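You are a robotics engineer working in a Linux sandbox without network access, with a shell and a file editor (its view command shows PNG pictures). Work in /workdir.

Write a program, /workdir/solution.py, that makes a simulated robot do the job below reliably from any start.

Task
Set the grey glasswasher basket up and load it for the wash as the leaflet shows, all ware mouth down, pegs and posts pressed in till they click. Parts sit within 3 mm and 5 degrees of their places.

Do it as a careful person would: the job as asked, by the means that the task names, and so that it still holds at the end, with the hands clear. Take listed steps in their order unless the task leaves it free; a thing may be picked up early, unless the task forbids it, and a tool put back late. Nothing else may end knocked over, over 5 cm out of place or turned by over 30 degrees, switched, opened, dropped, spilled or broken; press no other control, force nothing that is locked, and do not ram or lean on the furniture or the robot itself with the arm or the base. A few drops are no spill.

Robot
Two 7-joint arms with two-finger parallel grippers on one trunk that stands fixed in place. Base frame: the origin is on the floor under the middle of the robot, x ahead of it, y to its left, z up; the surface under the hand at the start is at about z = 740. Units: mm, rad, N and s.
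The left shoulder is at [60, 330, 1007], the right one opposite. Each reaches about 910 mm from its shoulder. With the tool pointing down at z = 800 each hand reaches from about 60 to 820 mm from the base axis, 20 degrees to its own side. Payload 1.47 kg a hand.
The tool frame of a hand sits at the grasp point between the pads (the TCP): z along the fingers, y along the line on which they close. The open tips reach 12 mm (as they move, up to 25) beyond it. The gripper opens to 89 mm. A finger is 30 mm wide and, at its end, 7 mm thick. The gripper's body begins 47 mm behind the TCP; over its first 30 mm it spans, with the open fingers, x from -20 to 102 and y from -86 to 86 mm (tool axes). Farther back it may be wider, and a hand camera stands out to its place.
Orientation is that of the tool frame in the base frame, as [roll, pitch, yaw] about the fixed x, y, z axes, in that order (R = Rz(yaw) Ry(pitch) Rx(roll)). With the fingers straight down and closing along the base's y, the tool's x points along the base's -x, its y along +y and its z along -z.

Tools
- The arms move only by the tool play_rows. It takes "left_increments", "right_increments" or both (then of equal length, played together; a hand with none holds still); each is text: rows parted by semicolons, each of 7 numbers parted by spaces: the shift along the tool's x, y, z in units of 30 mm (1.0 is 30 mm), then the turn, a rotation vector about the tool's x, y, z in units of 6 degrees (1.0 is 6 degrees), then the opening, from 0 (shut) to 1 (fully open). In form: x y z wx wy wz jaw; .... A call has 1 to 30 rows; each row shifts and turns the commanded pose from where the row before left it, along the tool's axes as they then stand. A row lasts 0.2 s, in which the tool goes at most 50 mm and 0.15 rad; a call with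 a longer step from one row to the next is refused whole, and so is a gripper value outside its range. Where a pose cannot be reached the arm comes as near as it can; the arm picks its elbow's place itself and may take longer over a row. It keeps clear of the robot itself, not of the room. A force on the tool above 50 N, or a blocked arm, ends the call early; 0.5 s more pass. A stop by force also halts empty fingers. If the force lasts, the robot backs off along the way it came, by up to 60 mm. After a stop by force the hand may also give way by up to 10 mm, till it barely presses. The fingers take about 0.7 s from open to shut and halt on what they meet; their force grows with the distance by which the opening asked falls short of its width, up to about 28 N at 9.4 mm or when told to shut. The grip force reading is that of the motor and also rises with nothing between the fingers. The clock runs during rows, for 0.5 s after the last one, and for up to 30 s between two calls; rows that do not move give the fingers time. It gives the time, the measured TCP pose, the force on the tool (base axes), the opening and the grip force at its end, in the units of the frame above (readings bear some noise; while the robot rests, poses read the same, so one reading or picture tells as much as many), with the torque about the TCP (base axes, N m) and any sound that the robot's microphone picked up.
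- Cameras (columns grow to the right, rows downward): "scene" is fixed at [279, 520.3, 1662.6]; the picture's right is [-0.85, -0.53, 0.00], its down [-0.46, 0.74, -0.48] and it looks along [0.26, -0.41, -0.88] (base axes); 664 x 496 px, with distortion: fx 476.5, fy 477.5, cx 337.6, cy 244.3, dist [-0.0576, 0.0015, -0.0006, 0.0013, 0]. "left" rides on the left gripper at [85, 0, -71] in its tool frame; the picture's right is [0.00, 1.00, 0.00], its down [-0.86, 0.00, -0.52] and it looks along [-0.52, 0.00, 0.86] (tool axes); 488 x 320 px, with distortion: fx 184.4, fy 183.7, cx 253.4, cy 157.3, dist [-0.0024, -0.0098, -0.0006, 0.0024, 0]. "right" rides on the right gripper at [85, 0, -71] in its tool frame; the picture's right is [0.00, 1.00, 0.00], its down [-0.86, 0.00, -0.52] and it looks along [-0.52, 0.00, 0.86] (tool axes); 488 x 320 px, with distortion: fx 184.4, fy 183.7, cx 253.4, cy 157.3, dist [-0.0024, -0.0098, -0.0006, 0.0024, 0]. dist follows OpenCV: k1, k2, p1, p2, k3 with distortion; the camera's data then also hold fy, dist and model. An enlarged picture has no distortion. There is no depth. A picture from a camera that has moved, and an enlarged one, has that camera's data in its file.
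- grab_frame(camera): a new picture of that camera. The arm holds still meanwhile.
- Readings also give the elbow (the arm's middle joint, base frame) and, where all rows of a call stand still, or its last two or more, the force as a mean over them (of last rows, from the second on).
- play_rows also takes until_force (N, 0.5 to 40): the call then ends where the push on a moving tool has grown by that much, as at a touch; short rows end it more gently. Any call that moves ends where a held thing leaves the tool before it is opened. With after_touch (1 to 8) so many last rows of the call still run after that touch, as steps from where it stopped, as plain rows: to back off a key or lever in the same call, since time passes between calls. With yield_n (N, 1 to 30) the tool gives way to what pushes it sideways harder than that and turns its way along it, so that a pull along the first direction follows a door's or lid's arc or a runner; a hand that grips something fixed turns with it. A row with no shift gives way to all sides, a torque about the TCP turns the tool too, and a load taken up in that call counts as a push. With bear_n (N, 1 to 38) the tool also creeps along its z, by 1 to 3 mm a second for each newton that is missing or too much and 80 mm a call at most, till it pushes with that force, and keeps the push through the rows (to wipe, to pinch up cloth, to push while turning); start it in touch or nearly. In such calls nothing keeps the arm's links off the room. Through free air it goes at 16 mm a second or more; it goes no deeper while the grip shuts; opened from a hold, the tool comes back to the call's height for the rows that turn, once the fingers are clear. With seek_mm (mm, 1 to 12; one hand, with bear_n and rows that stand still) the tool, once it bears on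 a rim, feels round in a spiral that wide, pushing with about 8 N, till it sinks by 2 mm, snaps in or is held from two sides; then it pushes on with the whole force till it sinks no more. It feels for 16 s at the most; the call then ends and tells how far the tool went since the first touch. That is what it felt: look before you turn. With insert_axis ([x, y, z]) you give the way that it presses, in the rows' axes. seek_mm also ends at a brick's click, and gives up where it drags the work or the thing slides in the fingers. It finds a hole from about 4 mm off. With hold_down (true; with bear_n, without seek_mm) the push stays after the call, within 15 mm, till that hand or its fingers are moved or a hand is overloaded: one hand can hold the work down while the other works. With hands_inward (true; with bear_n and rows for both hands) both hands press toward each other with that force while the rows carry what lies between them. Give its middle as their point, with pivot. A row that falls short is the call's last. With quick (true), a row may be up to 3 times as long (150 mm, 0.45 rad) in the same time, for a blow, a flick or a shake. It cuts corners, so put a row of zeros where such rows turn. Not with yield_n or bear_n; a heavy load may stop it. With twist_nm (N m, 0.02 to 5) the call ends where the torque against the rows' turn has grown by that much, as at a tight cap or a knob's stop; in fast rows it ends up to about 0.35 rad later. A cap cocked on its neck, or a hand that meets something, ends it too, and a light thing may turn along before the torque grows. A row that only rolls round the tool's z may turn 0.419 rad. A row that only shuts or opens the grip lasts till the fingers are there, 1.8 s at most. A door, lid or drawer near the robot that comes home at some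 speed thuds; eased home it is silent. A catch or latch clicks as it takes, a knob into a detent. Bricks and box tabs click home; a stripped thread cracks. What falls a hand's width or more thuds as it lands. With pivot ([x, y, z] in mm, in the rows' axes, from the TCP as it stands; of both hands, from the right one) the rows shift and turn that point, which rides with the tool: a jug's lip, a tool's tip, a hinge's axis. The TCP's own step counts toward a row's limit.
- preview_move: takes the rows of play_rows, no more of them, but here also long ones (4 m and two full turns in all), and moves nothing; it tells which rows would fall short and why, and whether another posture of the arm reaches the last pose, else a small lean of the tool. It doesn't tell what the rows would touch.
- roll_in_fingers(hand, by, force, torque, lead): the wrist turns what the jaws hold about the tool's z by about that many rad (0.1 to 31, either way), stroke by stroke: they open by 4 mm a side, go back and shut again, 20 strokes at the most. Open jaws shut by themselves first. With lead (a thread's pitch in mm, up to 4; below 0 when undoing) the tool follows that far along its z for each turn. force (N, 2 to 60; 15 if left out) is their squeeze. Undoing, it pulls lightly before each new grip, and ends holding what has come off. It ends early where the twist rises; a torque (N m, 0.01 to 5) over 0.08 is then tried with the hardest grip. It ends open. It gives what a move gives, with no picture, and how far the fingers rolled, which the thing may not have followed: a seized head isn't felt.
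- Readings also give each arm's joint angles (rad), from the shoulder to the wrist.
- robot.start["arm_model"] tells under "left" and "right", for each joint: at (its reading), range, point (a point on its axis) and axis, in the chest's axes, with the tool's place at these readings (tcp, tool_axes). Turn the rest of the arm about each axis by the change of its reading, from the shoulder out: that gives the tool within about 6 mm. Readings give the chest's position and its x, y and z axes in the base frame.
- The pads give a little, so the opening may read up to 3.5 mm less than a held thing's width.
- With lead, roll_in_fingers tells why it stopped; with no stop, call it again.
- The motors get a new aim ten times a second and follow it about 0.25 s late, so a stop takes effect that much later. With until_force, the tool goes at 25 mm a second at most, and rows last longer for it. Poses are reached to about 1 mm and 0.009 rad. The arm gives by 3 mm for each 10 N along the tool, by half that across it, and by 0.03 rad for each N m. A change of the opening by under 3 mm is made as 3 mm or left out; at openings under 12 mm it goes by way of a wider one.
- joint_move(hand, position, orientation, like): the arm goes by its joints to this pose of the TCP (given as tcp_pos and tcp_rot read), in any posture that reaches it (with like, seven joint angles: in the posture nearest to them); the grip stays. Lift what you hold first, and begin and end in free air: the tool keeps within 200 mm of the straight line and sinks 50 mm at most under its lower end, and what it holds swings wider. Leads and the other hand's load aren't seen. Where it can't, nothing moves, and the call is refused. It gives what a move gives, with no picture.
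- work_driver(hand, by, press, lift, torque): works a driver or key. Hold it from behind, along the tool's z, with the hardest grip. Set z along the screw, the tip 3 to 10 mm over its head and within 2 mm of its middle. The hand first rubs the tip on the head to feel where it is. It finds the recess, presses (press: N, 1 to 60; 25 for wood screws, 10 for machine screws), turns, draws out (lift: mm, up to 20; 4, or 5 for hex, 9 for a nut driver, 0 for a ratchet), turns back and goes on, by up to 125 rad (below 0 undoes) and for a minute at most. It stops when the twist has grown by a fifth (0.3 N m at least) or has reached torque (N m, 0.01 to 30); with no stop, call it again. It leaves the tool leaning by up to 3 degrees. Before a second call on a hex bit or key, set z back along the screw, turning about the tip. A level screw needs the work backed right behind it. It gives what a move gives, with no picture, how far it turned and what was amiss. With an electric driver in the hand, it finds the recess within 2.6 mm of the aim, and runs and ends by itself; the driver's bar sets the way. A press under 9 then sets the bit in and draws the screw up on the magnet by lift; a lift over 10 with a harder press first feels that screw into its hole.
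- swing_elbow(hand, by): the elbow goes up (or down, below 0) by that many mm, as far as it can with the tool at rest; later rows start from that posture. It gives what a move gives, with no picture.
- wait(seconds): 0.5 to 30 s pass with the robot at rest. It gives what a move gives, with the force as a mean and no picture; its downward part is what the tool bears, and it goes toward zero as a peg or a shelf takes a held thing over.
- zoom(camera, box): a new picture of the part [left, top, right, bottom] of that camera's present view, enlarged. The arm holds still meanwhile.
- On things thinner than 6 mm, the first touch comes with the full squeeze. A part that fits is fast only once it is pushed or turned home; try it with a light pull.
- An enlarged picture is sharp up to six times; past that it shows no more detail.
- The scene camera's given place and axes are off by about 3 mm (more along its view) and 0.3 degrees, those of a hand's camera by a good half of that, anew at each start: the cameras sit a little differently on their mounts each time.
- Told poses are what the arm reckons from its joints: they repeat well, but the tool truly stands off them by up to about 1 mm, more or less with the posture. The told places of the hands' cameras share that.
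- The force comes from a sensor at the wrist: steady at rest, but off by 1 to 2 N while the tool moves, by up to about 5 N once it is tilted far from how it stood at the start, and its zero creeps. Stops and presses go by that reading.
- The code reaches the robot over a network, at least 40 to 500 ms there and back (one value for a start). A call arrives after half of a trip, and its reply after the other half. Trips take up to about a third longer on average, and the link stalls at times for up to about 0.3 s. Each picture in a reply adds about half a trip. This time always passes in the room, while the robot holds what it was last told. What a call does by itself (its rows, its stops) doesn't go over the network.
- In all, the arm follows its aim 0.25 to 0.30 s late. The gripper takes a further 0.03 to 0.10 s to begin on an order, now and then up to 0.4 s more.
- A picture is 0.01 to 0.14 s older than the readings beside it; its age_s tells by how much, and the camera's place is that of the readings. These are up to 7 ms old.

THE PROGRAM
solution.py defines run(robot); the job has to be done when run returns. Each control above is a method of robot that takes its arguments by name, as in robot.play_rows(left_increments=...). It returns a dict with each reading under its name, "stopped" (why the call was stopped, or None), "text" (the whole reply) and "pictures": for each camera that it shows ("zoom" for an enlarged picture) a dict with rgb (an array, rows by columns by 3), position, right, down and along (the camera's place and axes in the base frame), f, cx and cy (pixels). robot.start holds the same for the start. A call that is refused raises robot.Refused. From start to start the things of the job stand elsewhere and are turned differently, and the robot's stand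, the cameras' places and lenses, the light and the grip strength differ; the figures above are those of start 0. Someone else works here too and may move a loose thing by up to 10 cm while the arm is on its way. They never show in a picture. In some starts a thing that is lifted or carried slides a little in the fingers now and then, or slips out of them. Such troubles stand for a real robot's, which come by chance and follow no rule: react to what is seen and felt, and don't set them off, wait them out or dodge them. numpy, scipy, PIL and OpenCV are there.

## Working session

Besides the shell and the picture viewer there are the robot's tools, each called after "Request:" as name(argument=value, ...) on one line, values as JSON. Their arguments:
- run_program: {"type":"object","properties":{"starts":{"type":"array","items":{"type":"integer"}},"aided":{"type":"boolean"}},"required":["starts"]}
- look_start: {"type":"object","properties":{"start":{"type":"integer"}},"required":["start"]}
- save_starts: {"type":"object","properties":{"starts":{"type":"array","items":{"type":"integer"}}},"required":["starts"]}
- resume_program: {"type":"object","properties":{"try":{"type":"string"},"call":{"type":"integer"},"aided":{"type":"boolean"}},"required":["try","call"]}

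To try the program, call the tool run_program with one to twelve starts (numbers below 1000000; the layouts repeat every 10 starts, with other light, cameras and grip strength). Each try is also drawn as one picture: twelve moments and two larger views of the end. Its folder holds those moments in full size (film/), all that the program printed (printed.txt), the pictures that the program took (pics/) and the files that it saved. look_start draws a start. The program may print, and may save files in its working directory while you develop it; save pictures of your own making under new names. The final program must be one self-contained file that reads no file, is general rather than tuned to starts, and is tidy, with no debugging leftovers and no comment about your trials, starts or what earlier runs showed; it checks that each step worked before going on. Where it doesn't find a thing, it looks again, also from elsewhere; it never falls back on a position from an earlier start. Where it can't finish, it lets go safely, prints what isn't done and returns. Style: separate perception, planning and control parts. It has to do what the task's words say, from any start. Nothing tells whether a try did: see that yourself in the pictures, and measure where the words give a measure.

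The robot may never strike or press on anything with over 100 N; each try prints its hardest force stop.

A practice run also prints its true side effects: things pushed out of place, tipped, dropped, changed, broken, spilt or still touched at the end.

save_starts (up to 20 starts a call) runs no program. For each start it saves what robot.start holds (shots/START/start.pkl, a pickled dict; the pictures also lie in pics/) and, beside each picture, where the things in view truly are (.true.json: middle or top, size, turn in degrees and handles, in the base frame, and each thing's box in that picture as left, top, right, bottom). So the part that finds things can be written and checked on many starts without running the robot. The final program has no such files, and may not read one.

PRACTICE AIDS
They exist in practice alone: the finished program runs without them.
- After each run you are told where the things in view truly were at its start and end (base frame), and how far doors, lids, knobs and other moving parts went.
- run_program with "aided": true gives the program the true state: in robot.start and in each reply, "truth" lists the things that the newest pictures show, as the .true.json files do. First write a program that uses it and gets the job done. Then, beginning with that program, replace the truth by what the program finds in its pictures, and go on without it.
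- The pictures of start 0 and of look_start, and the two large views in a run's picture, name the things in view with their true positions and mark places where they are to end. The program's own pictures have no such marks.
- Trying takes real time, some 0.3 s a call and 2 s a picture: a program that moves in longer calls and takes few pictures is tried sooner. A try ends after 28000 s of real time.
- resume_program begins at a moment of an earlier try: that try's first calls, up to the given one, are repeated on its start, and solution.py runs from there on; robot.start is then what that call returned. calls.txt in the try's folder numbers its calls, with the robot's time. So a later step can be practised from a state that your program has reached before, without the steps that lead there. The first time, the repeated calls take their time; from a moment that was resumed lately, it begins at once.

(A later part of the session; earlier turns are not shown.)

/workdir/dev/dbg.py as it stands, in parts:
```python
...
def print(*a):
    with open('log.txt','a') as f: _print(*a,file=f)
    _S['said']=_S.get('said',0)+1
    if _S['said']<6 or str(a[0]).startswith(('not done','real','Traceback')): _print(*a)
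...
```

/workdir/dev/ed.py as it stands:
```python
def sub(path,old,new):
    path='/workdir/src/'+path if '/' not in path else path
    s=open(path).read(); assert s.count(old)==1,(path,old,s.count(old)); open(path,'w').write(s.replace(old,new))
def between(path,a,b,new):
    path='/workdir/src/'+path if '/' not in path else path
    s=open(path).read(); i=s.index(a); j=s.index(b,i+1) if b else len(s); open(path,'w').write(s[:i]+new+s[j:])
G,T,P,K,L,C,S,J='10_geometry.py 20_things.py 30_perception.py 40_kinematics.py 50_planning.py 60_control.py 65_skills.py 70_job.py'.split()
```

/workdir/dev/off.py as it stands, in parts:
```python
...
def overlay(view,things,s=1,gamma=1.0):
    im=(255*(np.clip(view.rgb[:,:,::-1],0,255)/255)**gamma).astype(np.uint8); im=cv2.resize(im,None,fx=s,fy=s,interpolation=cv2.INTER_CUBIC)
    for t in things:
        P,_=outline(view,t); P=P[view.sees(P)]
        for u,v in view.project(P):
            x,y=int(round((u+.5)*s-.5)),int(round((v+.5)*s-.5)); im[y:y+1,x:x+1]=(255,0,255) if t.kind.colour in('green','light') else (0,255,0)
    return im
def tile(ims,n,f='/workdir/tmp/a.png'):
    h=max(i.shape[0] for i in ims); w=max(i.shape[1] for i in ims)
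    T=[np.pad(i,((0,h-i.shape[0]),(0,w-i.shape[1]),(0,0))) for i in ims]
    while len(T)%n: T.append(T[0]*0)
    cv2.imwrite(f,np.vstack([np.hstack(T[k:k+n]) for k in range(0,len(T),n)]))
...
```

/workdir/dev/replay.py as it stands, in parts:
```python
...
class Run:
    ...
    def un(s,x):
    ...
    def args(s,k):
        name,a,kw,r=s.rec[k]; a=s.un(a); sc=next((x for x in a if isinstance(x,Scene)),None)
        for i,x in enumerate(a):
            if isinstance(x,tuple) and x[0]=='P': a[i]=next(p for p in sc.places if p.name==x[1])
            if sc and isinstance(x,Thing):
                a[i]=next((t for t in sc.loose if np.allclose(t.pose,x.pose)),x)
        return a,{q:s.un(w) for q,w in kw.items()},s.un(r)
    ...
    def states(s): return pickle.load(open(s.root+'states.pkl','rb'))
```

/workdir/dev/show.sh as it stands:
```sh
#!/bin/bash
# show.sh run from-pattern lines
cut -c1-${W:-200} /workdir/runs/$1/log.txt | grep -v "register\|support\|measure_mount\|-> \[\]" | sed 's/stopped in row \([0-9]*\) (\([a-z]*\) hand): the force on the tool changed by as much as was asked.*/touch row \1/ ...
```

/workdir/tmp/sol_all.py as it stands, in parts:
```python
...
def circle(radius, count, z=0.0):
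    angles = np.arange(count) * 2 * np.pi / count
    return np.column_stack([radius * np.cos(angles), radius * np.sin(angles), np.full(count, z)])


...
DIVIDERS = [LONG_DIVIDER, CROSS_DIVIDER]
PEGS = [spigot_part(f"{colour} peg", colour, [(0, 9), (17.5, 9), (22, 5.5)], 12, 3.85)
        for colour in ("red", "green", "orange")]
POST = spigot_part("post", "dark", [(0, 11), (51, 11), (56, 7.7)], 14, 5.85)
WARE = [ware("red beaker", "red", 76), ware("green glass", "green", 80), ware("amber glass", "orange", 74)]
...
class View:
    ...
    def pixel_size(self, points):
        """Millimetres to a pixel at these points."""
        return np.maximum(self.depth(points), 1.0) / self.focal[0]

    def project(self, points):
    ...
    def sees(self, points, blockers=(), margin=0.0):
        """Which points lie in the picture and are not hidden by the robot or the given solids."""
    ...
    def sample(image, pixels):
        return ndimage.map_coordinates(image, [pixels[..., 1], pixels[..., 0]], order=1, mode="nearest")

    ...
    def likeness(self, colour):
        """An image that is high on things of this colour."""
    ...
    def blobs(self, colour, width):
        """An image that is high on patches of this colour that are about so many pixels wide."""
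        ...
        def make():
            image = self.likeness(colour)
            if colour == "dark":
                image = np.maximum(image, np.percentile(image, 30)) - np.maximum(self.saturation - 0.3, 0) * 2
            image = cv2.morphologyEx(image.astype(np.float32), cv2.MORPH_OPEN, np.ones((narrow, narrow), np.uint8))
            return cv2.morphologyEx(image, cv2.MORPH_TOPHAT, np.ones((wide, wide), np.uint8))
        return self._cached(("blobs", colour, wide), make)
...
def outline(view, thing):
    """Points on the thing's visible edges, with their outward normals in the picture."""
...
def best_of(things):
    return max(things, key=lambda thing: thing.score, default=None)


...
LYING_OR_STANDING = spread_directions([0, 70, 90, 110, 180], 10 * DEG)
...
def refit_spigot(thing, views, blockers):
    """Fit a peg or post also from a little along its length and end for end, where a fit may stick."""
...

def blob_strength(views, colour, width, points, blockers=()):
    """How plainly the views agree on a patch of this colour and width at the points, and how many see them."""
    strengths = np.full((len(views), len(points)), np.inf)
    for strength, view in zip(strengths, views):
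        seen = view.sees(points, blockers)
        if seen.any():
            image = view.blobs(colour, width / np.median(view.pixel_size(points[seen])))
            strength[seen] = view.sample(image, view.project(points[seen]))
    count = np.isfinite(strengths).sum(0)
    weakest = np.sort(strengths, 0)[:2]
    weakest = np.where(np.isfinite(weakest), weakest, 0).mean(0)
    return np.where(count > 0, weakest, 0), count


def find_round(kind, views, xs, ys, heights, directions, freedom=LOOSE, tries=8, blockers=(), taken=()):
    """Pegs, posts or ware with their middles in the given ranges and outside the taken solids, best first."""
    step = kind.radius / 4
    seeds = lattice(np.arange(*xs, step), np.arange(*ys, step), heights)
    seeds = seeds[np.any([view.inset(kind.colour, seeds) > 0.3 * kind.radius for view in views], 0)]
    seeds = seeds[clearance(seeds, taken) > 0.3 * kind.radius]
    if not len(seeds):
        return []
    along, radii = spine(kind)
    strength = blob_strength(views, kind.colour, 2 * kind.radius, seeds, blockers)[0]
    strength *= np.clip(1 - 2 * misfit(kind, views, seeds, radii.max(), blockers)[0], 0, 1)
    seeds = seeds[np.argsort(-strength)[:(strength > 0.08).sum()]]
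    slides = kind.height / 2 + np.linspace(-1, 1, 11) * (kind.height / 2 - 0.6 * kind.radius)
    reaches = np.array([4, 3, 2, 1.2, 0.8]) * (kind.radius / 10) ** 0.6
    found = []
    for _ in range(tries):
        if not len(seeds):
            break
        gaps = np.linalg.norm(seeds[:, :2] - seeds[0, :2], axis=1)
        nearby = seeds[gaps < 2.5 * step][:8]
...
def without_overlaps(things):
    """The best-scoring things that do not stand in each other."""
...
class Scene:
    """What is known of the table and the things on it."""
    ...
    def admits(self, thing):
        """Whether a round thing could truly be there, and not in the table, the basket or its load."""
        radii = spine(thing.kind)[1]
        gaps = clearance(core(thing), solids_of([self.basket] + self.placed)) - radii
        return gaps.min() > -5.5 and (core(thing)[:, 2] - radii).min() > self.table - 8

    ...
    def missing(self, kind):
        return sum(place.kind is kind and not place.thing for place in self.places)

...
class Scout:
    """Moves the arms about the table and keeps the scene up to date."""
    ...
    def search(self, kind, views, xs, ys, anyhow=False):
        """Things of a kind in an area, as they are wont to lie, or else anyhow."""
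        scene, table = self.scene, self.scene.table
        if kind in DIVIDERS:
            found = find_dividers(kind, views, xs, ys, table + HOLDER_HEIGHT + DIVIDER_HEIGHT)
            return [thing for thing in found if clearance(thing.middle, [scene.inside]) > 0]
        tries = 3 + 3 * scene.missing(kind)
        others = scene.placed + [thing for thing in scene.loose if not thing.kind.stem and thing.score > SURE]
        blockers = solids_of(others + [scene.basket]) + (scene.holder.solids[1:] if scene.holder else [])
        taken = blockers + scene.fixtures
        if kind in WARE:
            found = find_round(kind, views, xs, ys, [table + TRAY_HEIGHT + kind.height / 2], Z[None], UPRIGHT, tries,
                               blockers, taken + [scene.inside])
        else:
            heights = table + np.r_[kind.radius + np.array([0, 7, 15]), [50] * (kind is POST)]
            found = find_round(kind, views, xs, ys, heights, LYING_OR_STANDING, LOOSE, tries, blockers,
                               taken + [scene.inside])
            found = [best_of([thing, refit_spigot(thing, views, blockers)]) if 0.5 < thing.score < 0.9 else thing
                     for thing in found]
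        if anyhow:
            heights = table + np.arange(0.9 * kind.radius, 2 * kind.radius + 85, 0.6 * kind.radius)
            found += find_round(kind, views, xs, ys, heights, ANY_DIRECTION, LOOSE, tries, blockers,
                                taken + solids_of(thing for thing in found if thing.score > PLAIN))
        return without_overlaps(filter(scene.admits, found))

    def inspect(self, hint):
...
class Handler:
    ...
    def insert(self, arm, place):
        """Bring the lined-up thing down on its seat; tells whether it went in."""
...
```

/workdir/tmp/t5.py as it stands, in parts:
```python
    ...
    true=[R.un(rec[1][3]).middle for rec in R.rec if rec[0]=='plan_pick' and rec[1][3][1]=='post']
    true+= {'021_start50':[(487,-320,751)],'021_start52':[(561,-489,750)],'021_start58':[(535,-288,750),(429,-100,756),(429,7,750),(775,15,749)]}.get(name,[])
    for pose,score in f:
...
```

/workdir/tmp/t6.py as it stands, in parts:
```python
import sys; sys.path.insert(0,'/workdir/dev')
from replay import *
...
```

```bash
cd /workdir && W=260 dev/show.sh 021_start58 "amber glass has slipped" 62; echo; W=260 dev/show.sh 021_start56 "has slipped" 12;  W=260 dev/show.sh 021_start55 "glass has slipped" 8
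```

```text
left amber glass: the amber glass has slipped from the fingers
[ 1342 #708] > mend left amber glass
[ 1350 #713] steady_fit r373 [v204 v205] -> <amber glass [535.2 226.5 747.9] ax[ 0. -0. 1.] yaw0.2 s0.28> 
[ 1350 #713] measure left amber glass [v204 v205] -> None ERR [-0.58 1.19 0. ] 1.3mm 0.0deg s0.28 clicks 3 
left amber glass: the amber glass is not in its place
[ 1350 #713] > look_round <amber glass [535.2 226.5 747.9] ax[ 0. -0. 1.] yaw0.2 s0.28>
[ 1359 #719] find_round r375 amber glass [v206 v207 v208] [ 91.51 361.51] 6 -> [<amber glass [527.3 215.9 765.7] ax[0.4 0.51 0.76] yaw-10.1 s0.68>] 
[ 1359 #719] > inspect <amber glass [527.3 215.9 765.7] ax[0.4 0.51 0.76] yaw-10.1 s0.68>
[ 1365 #723] steady_fit r377 [v209 v210] -> <amber glass [527.7 215.1 766.2] ax[0.4 0.52 0.76] yaw-15.5 s0.81> 
[ 1365 #723] plan_pick r378 left amber glass -> [9.48 <G p[-11.1 -19.2 50.1] z[ 0.43 0.75 -0.5 ] w58.0/64.0 c1.56>] (9s)
[ 1365 #723] plan_pick r379 left amber glass -> [6.04 <G p[-10.9 -18.9 46.6] z[ 0.35 0.61 -0.71] w58.0/71.0 c1.22>] (20s)
[ 1365 #723] > pick <amber glass [527.7 215.1 766.2] ax[0.4 0.52 0.76] yaw-15.5 s0.81> [v209 v210] <G p[-10.9 -18.9 46.6] z[ 0.35 0.61 -0.71] w58.0/71.0 c1.22> left
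[ 1385 #726] fit r380 [v209 v210 v211] -> <amber glass [527.8 215. 766.4] ax[0.4 0.52 0.76] yaw-15.3 s0.71> 
[ 1392 #729] feel left [ 1.74 1.43 -29.92] 4 -> 29.91 of 30.0 f4 F=[ 0.4 -0.5 -0.6] q=[ 0.18 0.26 0.05 2.21 -0.12 0.64 -1.92] (2s)
[ 1397 #732] take left -> False w=70.7 F=[ 0.8 -0.3 -0.4] (11s)
left amber glass: the amber glass did not come between the fingers
[ 1397 #732] > look_round <amber glass [527.7 215.1 766.2] ax[0.4 0.52 0.76] yaw-15.5 s0.81>
[ 1408 #739] find_round r383 amber glass [v212 v213 v214] [ 99.13 369.13] 6 -> [<amber glass [523.2 205.3 756.5] ax[0.4 0.55 0.73] yaw-9.4 s0.52>] (2s)
[ 1408 #739] > survey [amber glass] 0
[ 1419 #747] > inspect <amber glass [523.2 205.3 756.5] ax[0.4 0.55 0.73] yaw-9.4 s0.52>
[ 1425 #751] steady_fit r387 [v219 v220] -> <amber glass [526.2 213.8 755.1] ax[0.38 0.51 0.78] yaw-8.6 s0.66> 
[ 1425 #751] plan_pick r388 left amber glass -> [9.55 <G p[-14.3 -17. 58.1] z[ 0.56 0.66 -0.5 ] w58.0/64.0 c1.64>] (6s)
[ 1425 #751] plan_pick r389 left amber glass -> [9.62 <G p[-12.7 -15.1 66.3] z[ 0.32 0.38 -0.87] w58.0/64.0 c1.64>] (8s)
[ 1425 #751] > pick <amber glass [526.2 213.8 755.1] ax[0.38 0.51 0.78] yaw-8.6 s0.66> [v219 v220] <G p[-14.3 -17. 58.1] z[ 0.56 0.66 -0.5 ] w58.0/64.0 c1.64> right
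[ 1448 #755] fit r390 [v219 v220 v221] -> <amber glass [526.2 213.8 755.2] ax[0.38 0.51 0.78] yaw-8.7 s0.49> 
left amber glass: the amber glass is no longer where it was
[ 1448 #755] > look_round <amber glass [526.2 213.8 755.1] ax[0.38 0.51 0.78] yaw-8.6 s0.66>
[ 1463 #762] find_round r393 amber glass [v222 v223 v224] [ 97.56 367.56] 6 -> [<amber glass [525.9 212.5 760.3] ax[0.39 0.51 0.76] yaw5.4 s0.63>] 
[ 1463 #762] > inspect <amber glass [525.9 212.5 760.3] ax[0.39 0.51 0.76] yaw5.4 s0.63>
[ 1469 #766] steady_fit r395 [v225 v226] -> <amber glass [528.1 213.8 764.1] ax[0.4 0.55 0.74] yaw2.8 s0.68> 
[ 1469 #766] plan_pick r396 left amber glass -> [inf None] (4s)
[ 1469 #766] plan_pick r397 left amber glass -> [10.81 <G p[-18.9 -10.9 54.6] z[ 0.61 0.35 -0.71] w58.0/71.0 c1.10>] (12s)
[ 1469 #766] > pick <amber glass [528.1 213.8 764.1] ax[0.4 0.55 0.74] yaw2.8 s0.68> [v225 v226] <G p[-18.9 -10.9 54.6] z[ 0.61 0.35 -0.71] w58.0/71.0 c1.10> left
[ 1487 #769] fit r398 [v225 v226 v227] -> <amber glass [528. 213.8 764.1] ax[0.4 0.54 0.74] yaw2.7 s0.60> 
left amber glass: the amber glass is no longer where it was
[ 1487 #769] > look_round <amber glass [528.1 213.8 764.1] ax[0.4 0.55 0.74] yaw2.8 s0.68>
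[ 1497 #776] find_round r401 amber glass [v228 v229 v230] [ 99. 369.] 6 -> [<amber glass [523.6 211.6 757.3] ax[0.41 0.53 0.74] yaw-21.0 s0.65>] 
[ 1497 #776] > inspect <amber glass [523.6 211.6 757.3] ax[0.41 0.53 0.74] yaw-21.0 s0.65>
[ 1504 #780] steady_fit r403 [v231 v232] -> <amber glass [525.7 213. 756.2] ax[0.41 0.53 0.74] yaw-19.6 s0.58> 
[ 1504 #780] > look_round <amber glass [523.6 211.6 757.3] ax[0.41 0.53 0.74] yaw-21.0 s0.65>
[ 1512 #786] find_round r405 amber glass [v233 v234 v235] [ 96.26 366.26] 6 -> [<amber glass [528.5 214.1 766.2] ax[0.38 0.54 0.75] yaw-15.4 s0.84>] 
[ 1512 #786] > survey [amber glass] 0
[ 1524 #794] > inspect <amber glass [528.5 214.1 766.2] ax[0.38 0.54 0.75] yaw-15.4 s0.84>
[ 1531 #798] steady_fit r409 [v240 v241] -> <amber glass [528.6 213.8 766.5] ax[0.38 0.54 0.75] yaw-12.8 s0.88> 
[ 1531 #798] plan_pick r410 left amber glass -> [6.61 <G p[-13.4 -16. 44.5] z[ 0.62 0.74 -0.26] w58.0/71.0 c0.66>] (13s)
[ 1531 #798] plan_pick r411 left amber glass -> [6.21 <G p[-13.4 -16. 44.5] z[ 0.62 0.74 -0.26] w58.0/71.0 c0.66>] (19s)
[ 1531 #798] > pick <amber glass [528.6 213.8 766.5] ax[0.38 0.54 0.75] yaw-12.8 s0.88> [v240 v241] <G p[-13.4 -16. 44.5] z[ 0.62 0.74 -0.26] w58.0/71.0 c0.66> left
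[ 1552 #801] fit r412 [v240 v241 v242] -> <amber glass [528.6 213.8 766.6] ax[0.38 0.54 0.75] yaw-13.0 s0.78> 
[ 1560 #805] feel left [ 13.96 10.03 -24.59] 4 -> 29.96 of 30.0 f4 F=[ 0.6 -0.4 -0.7] q=[-1.66 -0.47 1.98 2.46 -0.52 0.18 -1.36] (3s)
[ 1565 #808] take left -> False w=71.3 F=[ 0.7 -0.5 -0.5] (12s)
left amber glass: the amber glass did not come between the fingers
[ 1565 #808] > look_round <amber glass [528.6 213.8 766.5] ax[0.38 0.54 0.75] yaw-12.8 s0.88>
[ 1577 #815] find_round r415 amber glass [v243 v244 v245] [ 98.67 368.67] 6 -> [<amber glass [529.5 213.3 766.1] ax[0.36 0.54 0.76] yaw2.9 s0.83>] 
[ 1577 #815] > survey [amber glass] 0
[ 1590 #823] > inspect <amber glass [529.5 213.3 766.1] ax[0.36 0.54 0.76] yaw2.9 s0.83>
[ 1596 #827] steady_fit r419 [v250 v251] -> <amber glass [529.4 213. 767.1] ax[0.36 0.54 0.76] yaw5.8 s0.85> 
[ 1596 #827] plan_pick r420 left amber glass -> [8.48 <G p[-18.1 -10.4 44.5] z[ 0.84 0.48 -0.26] w58.0/64.0 c1.16>] (11s)
[ 1596 #827] plan_pick r421 left amber glass -> [8.07 <G p[-18.1 -10.4 44.5] z[ 0.84 0.48 -0.26] w58.0/64.0 c1.16>] (25s)
[ 1596 #827] > pick <amber glass [529.4 213. 767.1] ax[0.36 0.54 0.76] yaw5.8 s0.85> [v250 v251] <G p[-18.1 -10.4 44.5] z[ 0.84 0.48 -0.26] w58.0/64.0 c1.16> left
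[ 1619 #830] fit r422 [v250 v251 v252] -> <amber glass [529.3 213.1 767.1] ax[0.37 0.54 0.76] yaw5.7 s0.75> 
[ 1626 #833] feel left [ 14.25 10.07 -24.41] 4 -> 29.75 of 30.0 f4 F=[ 0.6 -0.6 -0.7] q=[-2.02 -0.28 2.32 2.4 -1.05 0.34 -0.96] (2s)
[ 1630 #836] take left -> False w=64.4 F=[ 0.6 -0.5 -0.8] (11s)

left cross divider: the cross divider has slipped from the fingers
[ 242 #123] > look_round <cross divider [ 634. -232.5 873.5] ax[ 0.01 -0. 1. ] yaw90.1 s0.95>
[ 253 #130] find_dividers r84 cross divider [v47 v48 v49] [-367.53 -97.53] -> [<cross divider [ 636.3 -231.5 791.1] ax[0.01 0. 1. ] yaw90.0 s0.85> <cross divider [ 585.7 -231.6 791.1] ax[0.01 0. 1. ] yaw90.1 s0.80>] 
[ 253 #130] > inspect <cross divider [ 636.3 -231.5 791.1] ax[0.01 0. 1. ] yaw90.0 s0.85>
[ 259 #134] steady_fit r85 [v50 v51] -> <cross divider [ 635.2 -231.4 789.8] ax[ 0.01 -0. 1. ] yaw89.9 s0.98> 
[ 259 #134] plan_pick r86 left cross divider -> [0.61 <G p[0. 0. 4.6] z[ 0. -0. -1.] w3.0/19.0 c0.43>] 
[ 259 #134] plan_pick r87 left cross divider -> [3.46 <G p[66.3 0. 2.5] z[-0.41 -0. -0.91] w3.0/19.0 c1.30>] 
[ 259 #134] > pick <cross divider [ 635.2 -231.4 789.8] ax[ 0.01 -0. 1. ] yaw89.9 s0.98> [v50 v51] <G p[0. 0. 4.6] z[ 0. -0. -1.] w3.0/19.0 c0.43> right
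[ 268 #137] fit r88 [v50 v51 v52] -> <cross divider [ 635.2 -231.4 789.6] ax[ 0.01 -0. 1. ] yaw89.9 s0.97> 
[ 276 #141] feel right [ -0.26 0.01 -30. ] 4 -> 31.20 of 30.0 f4 F=[-0.1 -0.2 0. ] q=[-0.51 0.8 0.84 1.7 -0.71 0.97 -0.97] (2s)
[ 278 #142] take right -> True w=2.9 F=[ 0.1 -0.2 0. ] (6s)
[ 280 #143] feel right [ 0. 0. 24.] 4 -> 24.70 of 24.0 f20 F=[ 0.2 -0.4 -0.4] q=[-0.53 0.76 0.87 1.7 -0.67 1.01 -0.99] (3s)
middle green glass: the green glass has slipped from the fingers
[ 1092 #555] > look_round <green glass [646.2 332.5 845. ] ax[-0. 0.01 1. ] yaw9.2 s0.81>
[ 1103 #562] find_round r271 green glass [v172 v173 v174] [[0. 0. 1.]] 9 -> [<green glass [744. 419. 744.6] ax[-0. -0. 1.] yaw4.3 s0.96>] 
[ 1103 #562] find_round r272 green glass [v172 v173 v174] 9 -> [<green glass [754.3 428.4 746.1] ax[-0.15 -0.14 0.98] yaw3.5 s0.64> <green glass [656.7 359. 744. ] ax[0.18 0.17 0.97] yaw20.0 s0.43>] 
[ 1103 #562] > inspect <green glass [744. 419. 744.6] ax[-0. -0. 1.] yaw4.3 s0.96>
[ 1109 #566] steady_fit r275 [v175 v176] -> <green glass [743.1 418.8 744. ] ax[0. 0. 1.] yaw7.6 s0.81> 
[ 1109 #566] plan_pick r276 middle green glass -> [inf None] (2s)
[ 1109 #566] plan_pick r277 middle green glass -> [0.17 <G p[ 0. 0. 78.8] z[-0. -0. -1.] w49.6/61.6 c0.02>] (5s)
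```

```bash
cd /workdir && ls runs/021_start58; sed -n '728,733p' runs/021_start58/calls.txt | cut -c1-300; grep -n "slid\|slip" runs/021_start5*/printed.txt | head
```

```text
calls.txt
film
film.png
log.txt
pics
printed.txt
rec.pkl
solution.py
start.pkl
states.pkl
v
728 1388.5 s play_rows
729 1392.2 s play_rows
730 1393.9 s play_rows
731 1395.2 s play_rows
732 1397.1 s play_rows
733 1398.2 s play_rows
runs/021_start55/printed.txt:2:middle green glass: the green glass has slipped from the fingers
runs/021_start55/printed.txt:3:near right post: the post has slipped from the fingers
runs/021_start56/printed.txt:1:left cross divider: the cross divider has slipped from the fingers
runs/021_start58/printed.txt:3:left amber glass: the amber glass has slipped from the fingers
```

View /workdir/runs/021_start58/film.png

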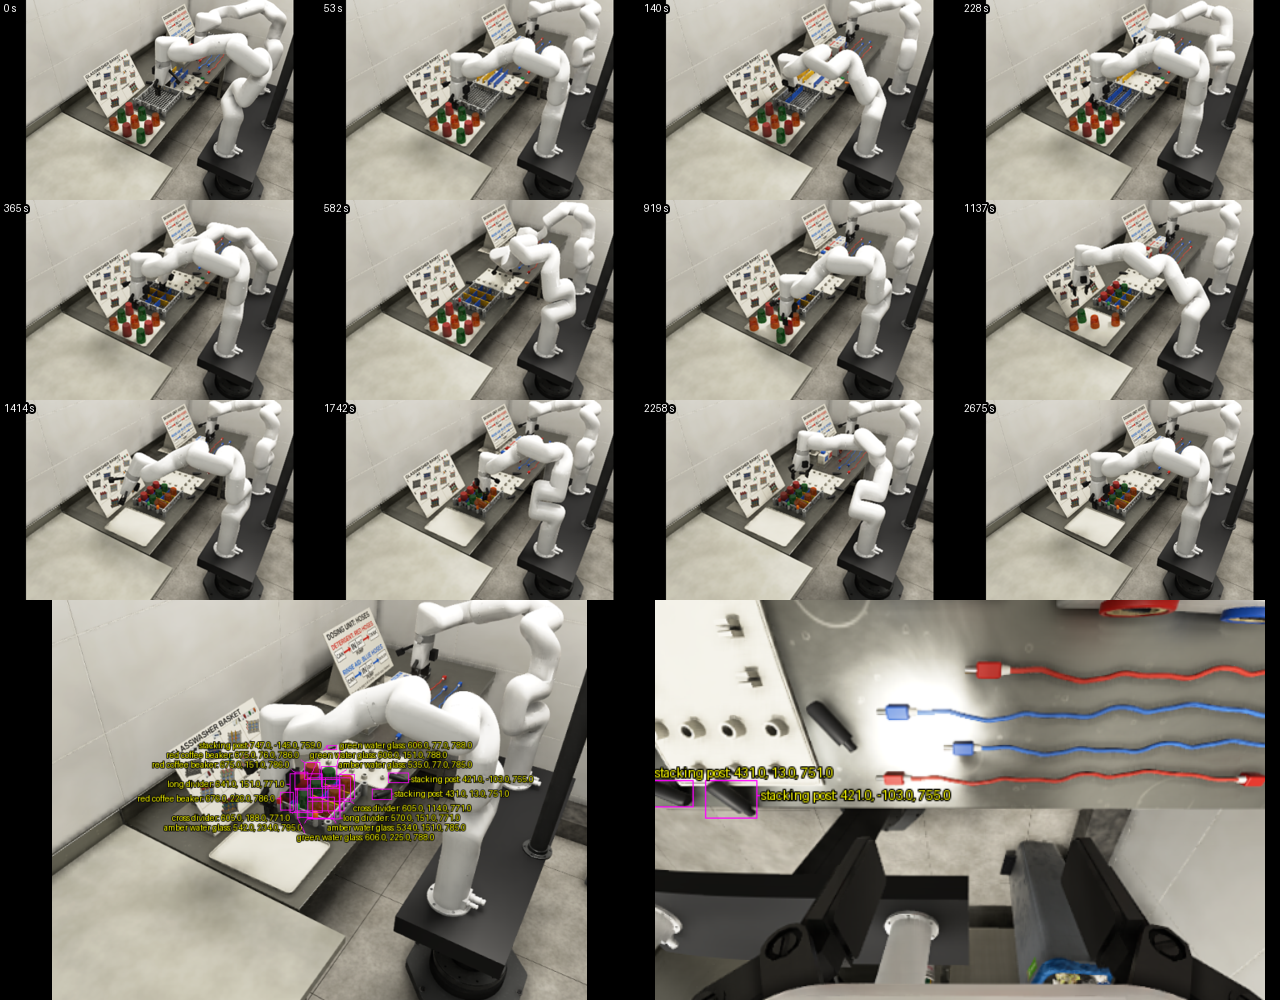

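```bash
cd /workdir && rm -rf src_021 && cp -r src src_021 && python - <<'E'
import sys; sys.path.insert(0,'dev')
from ed import *
sub(P,'''            image = self.likeness(colour)
            if colour == "dark":
                image = np.maximum(image, np.percentile(image, 30)) - np.maximum(self.saturation - 0.3, 0) * 2
            image = cv2.morphologyEx(image.astype(np.float32), cv2.MORPH_OPEN, np.ones((narrow, narrow), np.uint8))
''','''            image = self.likeness(colour).astype(np.float32)
            if colour == "dark":
                image = np.maximum(image, np.percentile(image, 30)) - np.maximum(self.saturation - 0.3, 0) * 2
                image = cv2.GaussianBlur(image, (0, 0), width / 4)
            else:
                image = cv2.morphologyEx(image, cv2.MORPH_OPEN, np.ones((narrow, narrow), np.uint8))
''')
between(P,'def blob_strength(','def find_round(','''def blob_strength(views, colour, width, points, blockers):
    """How plainly the views agree on a patch of this colour and width at the points."""
    total, count = np.zeros(len(points)), np.ones(len(points))
    for view in views:
        seen = view.sees(points, blockers)
        if seen.any():
            image = view.blobs(colour, width / np.median(view.pixel_size(points[seen])))
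            total[seen] += view.sample(image, view.project(points[seen]))
        count += seen
    return total / count


def darker_share(thing, views, blockers):
    """The share of the outline at which a thing is much darker than its surroundings, as a shadow is not."""
    darker = []
    for view in views:
        points, normals = outline(view, thing)
        seen = view.sees(points, blockers)
        if seen.mean() > 0.3:
            pixels, outward = view.project(points[seen]), (normals / view.pixel_size(points)[:, None])[seen]
            inside = np.median(view.sample(view.light, pixels - 4 * outward))
            darker += list(np.clip((view.sample(view.light, pixels + 5 * outward) - inside - 0.1) / 0.3, 0, 1))
    return np.mean(darker) if darker else 1.0


''')
sub(P,"seeds, blockers)[0]\n    strength *=","seeds, blockers)\n    strength *=")
sub(P,"(strength > 0.08).sum()","(strength > 0.06).sum()")
sub(S,"        tries = 3 + 3 * scene.missing(kind)\n","        tries = (16 if kind is POST else 5) + 3 * scene.missing(kind)\n")
sub(S,'''        return without_overlaps(filter(scene.admits, found))
''','''        if kind is POST:
            for thing in found:
                thing.score *= min(1.0, darker_share(thing, views, blockers) / 0.8)
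        return without_overlaps(filter(scene.admits, found))
''')
E
cat > tmp/t7.py <<'E'
import sys; sys.path.insert(0,'/workdir/dev')
from replay import *
for name in sys.argv[1:]:
    R=Run(name); n=0
    true={kind.name:[R.un(rec[1][3]).middle for rec in R.rec if rec[0]=='plan_pick' and rec[1][3][1]==kind.name and rec[1][3][3]>0.78] for kind in PEGS+[POST]+WARE}
    true['post']+={'021_start50':[(487,-320,751)],'021_start52':[(561,-489,750)],'021_start58':[(535,-288,750),(429,-100,756),(429,7,750),(775,15,749)]}.get(name,[])
    st=R.states(); sc0=R.un(st[min(st)][0])
    recs=[(k,rec) for k,rec in enumerate(R.rec) if rec[0]=='find_round' and len(rec[1][1])>=4]
    sc=Scene(); sc.basket,sc.holder,sc.fixtures=sc0.basket,sc0.holder,sc0.fixtures
    scout=Scout(None,sc); seen=set(); t0=time.time(); out=[]
    for k,rec in recs:
        kn=rec[1][0][1]
        if kn in seen: continue
        seen.add(kn); a,kw,r=R.args(k)
        if a[0].stem and not any(t.kind in DIVIDERS for t in sc.loose): sc.loose+=[t for t in sc0.loose if t.kind in DIVIDERS]
        f=scout.search(a[0],a[1],a[2],a[3]); sc.loose+=f
        lab=lambda t:'' if any(np.linalg.norm(np.subtract(m,t.middle))<15 for m in true[kn]) else '?'
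        old=[t for t in sc0.loose if t.kind is a[0]]
        out.append('%s: %s'%(kn.split()[0][:3],' '.join('%.2f%s'%(t.score,lab(t)) for t in f if t.score>0.5))+(' |was '+' '.join('%.2f%s'%(t.score,lab(t)) for t in old if t.score>0.5) if a[0].stem else ''))
    print(name[-2:],'%.0fs'%(time.time()-t0),'; '.join(out),flush=True)
E
(python tmp/t7.py 021_start5{0,1,2,3,4,5,6,7,8,9} > tmp/o1.txt &  python tmp/t7.py 019_start4{0,1,2,3,4,5,6,7,8,9} > tmp/o2.txt; wait); cat tmp/o1.txt tmp/o2.txt
```

```text
50 18s red: 0.88 0.87 0.84; gre: 0.93 0.85 0.71; amb: 0.90 0.89 0.87; red: 0.88? 0.87 |was 0.88 0.88?; gre: 0.97 |was 0.98; ora: 0.88 |was 0.87; pos: 0.99 0.94 0.94 0.85 0.61? 0.61? 0.57? 0.57? |was 0.94 0.85 0.70? 0.68? 0.64? 0.51?
51 19s red: 0.84 0.75 0.68; gre: 0.84 0.79 0.77; amb: 0.86 0.85 0.65; red: 0.79? 0.55 |was 0.78? 0.55; gre: 0.90 |was 0.90; ora: 0.97 |was 0.97; pos: 0.92 0.89 0.85 0.83 0.61? 0.58? 0.57? 0.52? |was 0.92 0.90 0.86 0.83 0.66? 0.65? 0.63? 0.51?
52 20s red: 0.82 0.72 0.66?; gre: 0.86 0.80 0.78; amb: 0.92 0.79 0.71; red: 0.97 0.97? 0.84? 0.67? |was 0.97 0.84? 0.62?; gre: 0.84 |was 0.84; ora: 0.86 0.78? |was 0.85 0.78?; pos: 0.98 0.92 0.88 0.80? 0.73 0.72? 0.59? 0.57? |was 0.98 0.92 0.75? 0.66?
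53 19s red: 0.77? 0.70 0.63; gre: 0.89 0.85 0.67; amb: 0.84 0.82 0.62; red: 0.85? 0.84 |was 0.86? 0.84; gre: 0.88 |was 0.87; ora: 0.92 |was 0.92; pos: 0.96 0.95 0.84 0.79 0.69? 0.63? |was 0.96 0.95 0.84 0.82 0.73? 0.67?
54 21s red: 0.82 0.78 0.70; gre: 0.89 0.86 0.79; amb: 0.91 0.83 0.67; red: 0.99 0.95? |was 0.99 0.97?; gre: 0.74 |was 0.75; ora: 0.95 |was 0.94; pos: 0.90? 0.85 0.82 0.69? 0.68 0.67? 0.55? |was 0.89? 0.86 0.81 0.72? 0.70? 0.65
55 18s red: 0.87 0.79 0.76; gre: 0.82 0.82 0.82; amb: 0.92 0.86 0.69; red: 0.90 0.72? |was 0.91 0.72?; gre: 0.91 |was 0.91; ora: 0.95 |was 0.95; pos: 0.99 0.96 0.95 0.94 0.68? 0.67? 0.65? 0.62? 0.52? |was 0.99 0.96 0.94 0.93 0.69? 0.69? 0.68? 0.63?
56 17s red: 0.84 0.80 0.70; gre: 0.90 0.87 0.86; amb: 0.95 0.83 0.70; red: 0.99 0.79? |was 0.99 0.80?; gre: 0.90 |was 0.90; ora: 0.85 |was 0.83; pos: 0.92 0.79 0.71? 0.62 0.54? |was 0.79 0.70 0.65? 0.59? 0.53?
57 18s red: 0.86 0.83 0.64; gre: 0.86 0.86 0.74; amb: 0.90 0.76 0.69; red: 0.97 0.87? |was 0.97 0.87?; gre: 0.97 |was 0.97; ora: 0.94 |was 0.93; pos: 0.94 0.93 0.90 0.81 0.70? 0.61? 0.58? |was 0.95 0.92 0.90 0.81 0.73? 0.69? 0.68? 0.65?
58 19s red: 0.90 0.89 0.80; gre: 0.89 0.86 0.82?; amb: 0.93 0.79 0.64; red: 0.90? 0.90 |was 0.90 0.89?; gre: 0.90 |was 0.90; ora: 0.97 |was 0.97; pos: 0.99 0.97 0.95 0.91 0.75? 0.65? |was 0.99 0.97 0.95 0.92 0.76? 0.76? 0.58?
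59 19s red: 0.75 0.70? 0.70; gre: 0.82 0.77 0.73; amb: 0.78 0.78 0.60; red: 0.93 0.77? |was 0.94 0.77?; gre: 0.90 |was 0.91; ora: 0.97 |was 0.97; pos: 0.98 0.93 0.92 0.76? 0.70? 0.60? 0.58? 0.58? 0.54? |was 0.99 0.93 0.74? 0.71 0.68? 0.62? 0.57? 0.53?
40 18s red: 0.89 0.87 0.82; gre: 0.93 0.80 0.80; amb: 0.88 0.88 0.87; red: 0.94 0.93? |was 0.97? 0.94; gre: 0.94 |was 0.94; ora: 0.99 |was 0.99; pos: 0.98 0.94 0.93 0.81 0.67? 0.61? 0.53? 0.51? |was 0.93 0.82 0.74? 0.65? 0.60?
41 18s red: 0.86 0.77 0.74; gre: 0.88 0.82 0.79; amb: 0.87 0.86 0.67; red: 0.91? 0.88 |was 0.91? 0.88; gre: 0.84 |was 0.84; ora: 0.96 |was 0.96; pos: 0.97 0.93 0.85 0.81 0.65? 0.59? |was 0.98 0.85 0.81 0.75 0.69? 0.65? 0.63?
42 18s red: 0.85 0.85 0.65; gre: 0.91 0.86 0.85; amb: 0.94 0.81 0.74; red: 1.00? 0.98 0.85? |was 0.98 0.97? 0.85?; gre: 0.86 |was 0.86; ora: 0.87 0.71? |was 0.88 0.71?; pos: 0.99 0.91 0.89 0.71 0.61? 0.58? |was 0.97 0.91 0.89 0.78? 0.76? 0.72? 0.67?
43 18s red: 0.77 0.76 0.67; gre: 0.87 0.83 0.73; amb: 0.85 0.83 0.64; red: 0.93? 0.79 |was 0.93? 0.80; gre: 0.77 |was 0.77; ora: 0.86 |was 0.86; pos: 0.92 0.89 0.72 0.66 |was 0.91 0.89 0.78 0.67
44 19s red: 0.87 0.87 0.76; gre: 0.92 0.91 0.91; amb: 0.90 0.82 0.65; red: 0.98 0.89? |was 0.99 0.88?; gre: 0.85 |was 0.85; ora: 0.94 |was 0.94; pos: 0.96 0.89 0.87 0.84 0.53? |was 0.90 0.89 0.87 0.84 0.65? 0.58?
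45 19s red: 0.89 0.88 0.76; gre: 0.91 0.86 0.81; amb: 0.89 0.88 0.70; red: 0.95 0.78? |was 0.95 0.78?; gre: 0.95 |was 0.90; ora: 0.93 |was 0.93; pos: 0.98 0.98 0.98 0.96 0.75? 0.64? 0.57? 0.56? 0.54? 0.53? |was 0.99 0.98 0.97 0.77? 0.65? 0.61? 0.55?
46 20s red: 0.87 0.86 0.69; gre: 0.89 0.89 0.78; amb: 0.92 0.85 0.68; red: 0.97 0.86? |was 0.97 0.86?; gre: 0.89 |was 0.90; ora: 0.90 |was 0.89; pos: 0.85 0.78 0.62 0.60? 0.51? 0.50? |was 0.78 0.74? 0.69 0.69? 0.67? 0.58?
47 19s red: 0.84 0.74 0.65; gre: 0.89 0.83 0.71; amb: 0.92 0.80 0.68; red: 0.96 0.88? |was 0.96 0.88?; gre: 0.96 |was 0.96; ora: 0.95 |was 0.94; pos: 0.96 0.95 0.86 0.76 0.72? 0.63? 0.60? 0.54? 0.53? 0.52? 0.50? |was 0.96 0.95 0.86 0.76 0.74? 0.72? 0.71? 0.65? 0.62? 0.50?
48 18s red: 0.88 0.81 0.80; gre: 0.86 0.86 0.85; amb: 0.90 0.87 0.67; red: 0.92? 0.83 |was 0.92? 0.84; gre: 0.96 |was 0.96; ora: 0.86 |was 0.86; pos: 0.95 0.95 0.93 0.88 0.74? 0.63? |was 0.95 0.94 0.87 0.84 0.75? 0.70? 0.63? 0.58?
49 21s red: 0.84 0.81 0.73; gre: 0.90 0.88 0.88; amb: 0.84 0.84 0.69; red: 0.93 0.75? |was 0.93 0.76?; gre: 0.87 |was 0.87; ora: 0.91 |was 0.91; pos: 0.96 0.91 0.85 0.65? 0.64? 0.54? 0.54? 0.53? 0.51? |was 0.94 0.91 0.83 0.72? 0.67? 0.66? 0.66? 0.59?
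```

```bash
cd /workdir && cat > tmp/t8.py <<'E'
import sys; sys.path.insert(0,'/workdir/dev')
from replay import *
for name in sys.argv[1:]:
    R=Run(name); n=0
    for k,rec in enumerate(R.rec):
        if rec[0]=='find_round' and rec[1][0][1]=='post' and len(rec[1][1])>=5 and len(rec[1][5])==len(LYING_OR_STANDING):
            n+=1
            if n==1 or n>5: continue
            a,kw,r=R.args(k); a[7]=19; t0=time.time(); f=sol_all.find_round(*a,**kw)
            f=[best_of([t,refit_spigot(t,a[1],a[8])]) if 0.5<t.score<0.9 else t for t in f]
            for t in f: t.score*=min(1,darker_share(t,a[1],a[8])/0.8)
            st=R.states(); sc=R.un(st[max(st)][0])
            print(name,k,len(a[1]),'%.0fs'%(time.time()-t0),' '.join('%.2f(%.0f,%.0f,%.0f)'%(t.score,*t.middle) for t in sorted(f,key=lambda t:-t.score) if t.score>0.5 and sc.admits(t)),flush=True)
E
(python tmp/t8.py 021_start5{0,6} 019_start4{6,9} > tmp/o1.txt &  python tmp/t8.py 021_start5{2,9,5} > tmp/o2.txt; wait); cat tmp/o1.txt tmp/o2.txt; python - <<'E'
import sys; sys.path.insert(0,'/workdir/dev')
from replay import *
ims=[]
for name,ks,p in (('021_start56',(36,480),(351,132,751)),('021_start59',(35,406),(362,73,751))):
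  R=Run(name)
  for k in ks:
    a,kw,r=R.args(k); views=a[1]; p=np.array(p,float)
    n=0
    for v in views:
        if v.sees(p[None])[0] and n<2:
            im=overlay(v,[],1); u=v.project(p); cv2.circle(im,(int(u[0]),int(u[1])),28,(0,255,0),1); ims.append(im); n+=1
    while len(ims)%2: ims.append(ims[0]*0)
tile(ims,4)
E
```

```text
021_start50 554 6 11s 0.97(811,-230,751) 0.95(487,-320,751)
021_start50 564 10 16s 0.98(812,-230,750)
021_start50 590 6 11s 0.95(487,-320,751)
021_start50 594 10 15s 0.90(487,-320,751) 0.59(829,229,765)
021_start56 480 6 10s 0.79(352,132,749) 0.54(779,190,784)
021_start56 494 10 19s 0.82(351,132,750)
021_start56 497 10 21s 0.82(353,132,753)
021_start56 514 6 11s 0.74(352,132,749) 0.63(432,189,763) 0.51(779,190,788)
019_start46 454 6 11s 0.63(430,193,747)
019_start46 464 10 19s 0.93(351,131,752)
019_start49 437 6 11s 
019_start49 443 10 22s 0.91(363,73,754) 0.54(817,13,768)
019_start49 472 10 21s 0.90(362,72,754)
019_start49 479 6 11s 
021_start52 436 6 13s 0.99(561,-489,750) 0.74(476,91,751) 0.71(510,85,768)
021_start52 450 10 20s 
021_start52 452 10 20s 
021_start52 460 6 10s 0.80(521,84,773) 0.54(671,36,777)
021_start59 406 6 11s 0.56(322,82,775)
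021_start59 417 10 18s 0.71(362,73,753)
021_start59 424 10 20s 0.87(362,74,751)
021_start59 432 6 11s 
021_start55 471 6 11s 0.76(586,289,761)
021_start55 478 10 20s 
021_start55 493 10 23s 
021_start55 499 6 11s 0.70(581,289,761)
```

```bash
cd /workdir; ls; ls src dev tmp | head -100; wc -l src/*.py; cat dev/build.sh
```

```text
dev
pics
runs
shots
solution.py
src
src_016
src_019
src_021
start0
tmp
dev:
build.sh
ctx.py
dbg.py
e1.py
e2.py
e3.py
e4.py
e5.py
e6.py
e7.py
ed.py
exlib.py
fitdev.py
kin0.py
kinlib.py
lim.py
meas.py
off.py
posts.py
replay.py
show.sh
why.py
x1.py

src:
10_geometry.py
20_things.py
30_perception.py
40_kinematics.py
50_planning.py
60_control.py
65_skills.py
70_job.py

tmp:
D.pkl
a.png
b.png
bx.npy
c1.pkl
c1.py
c2.pkl
c2.py
c3.py
c4.py
c5.py
c6.py
c7.py
c8.py
coll.pkl
e1.py
e2.py
e3.py
g.py
g2.py
g3.py
he.pkl
lay0.pkl
lay1.pkl
lay2.pkl
lay3.pkl
lay4.pkl
lay5.pkl
lay6.pkl
lay7.pkl
lay8.pkl
lay9.pkl
m0.png
m1.png
m2.png
mc.py
mc1.txt
mc2.txt
mc3.py
mc4.py
mont.py
o1.txt
o2.txt
postidx.pkl
postout.pkl
prof
rows.pkl
sol_all.py
t1.py
t10.py
t11.py
t12.py
t13.py
t14.py
t2.py
t20.py
t21.py
t22.py
t23.py
t24.py
t25.py
t26.py
t27.py
t28.py
   195 src/10_geometry.py
   211 src/20_things.py
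   587 src/30_perception.py
   130 src/40_kinematics.py
   597 src/50_planning.py
   243 src/60_control.py
   494 src/65_skills.py
   148 src/70_job.py
  2605 total
#!/bin/bash
cd /workdir; cat src/*.py "$@" > solution.py; python -m pyflakes solution.py 2>/dev/null; python -c "import solution"
```

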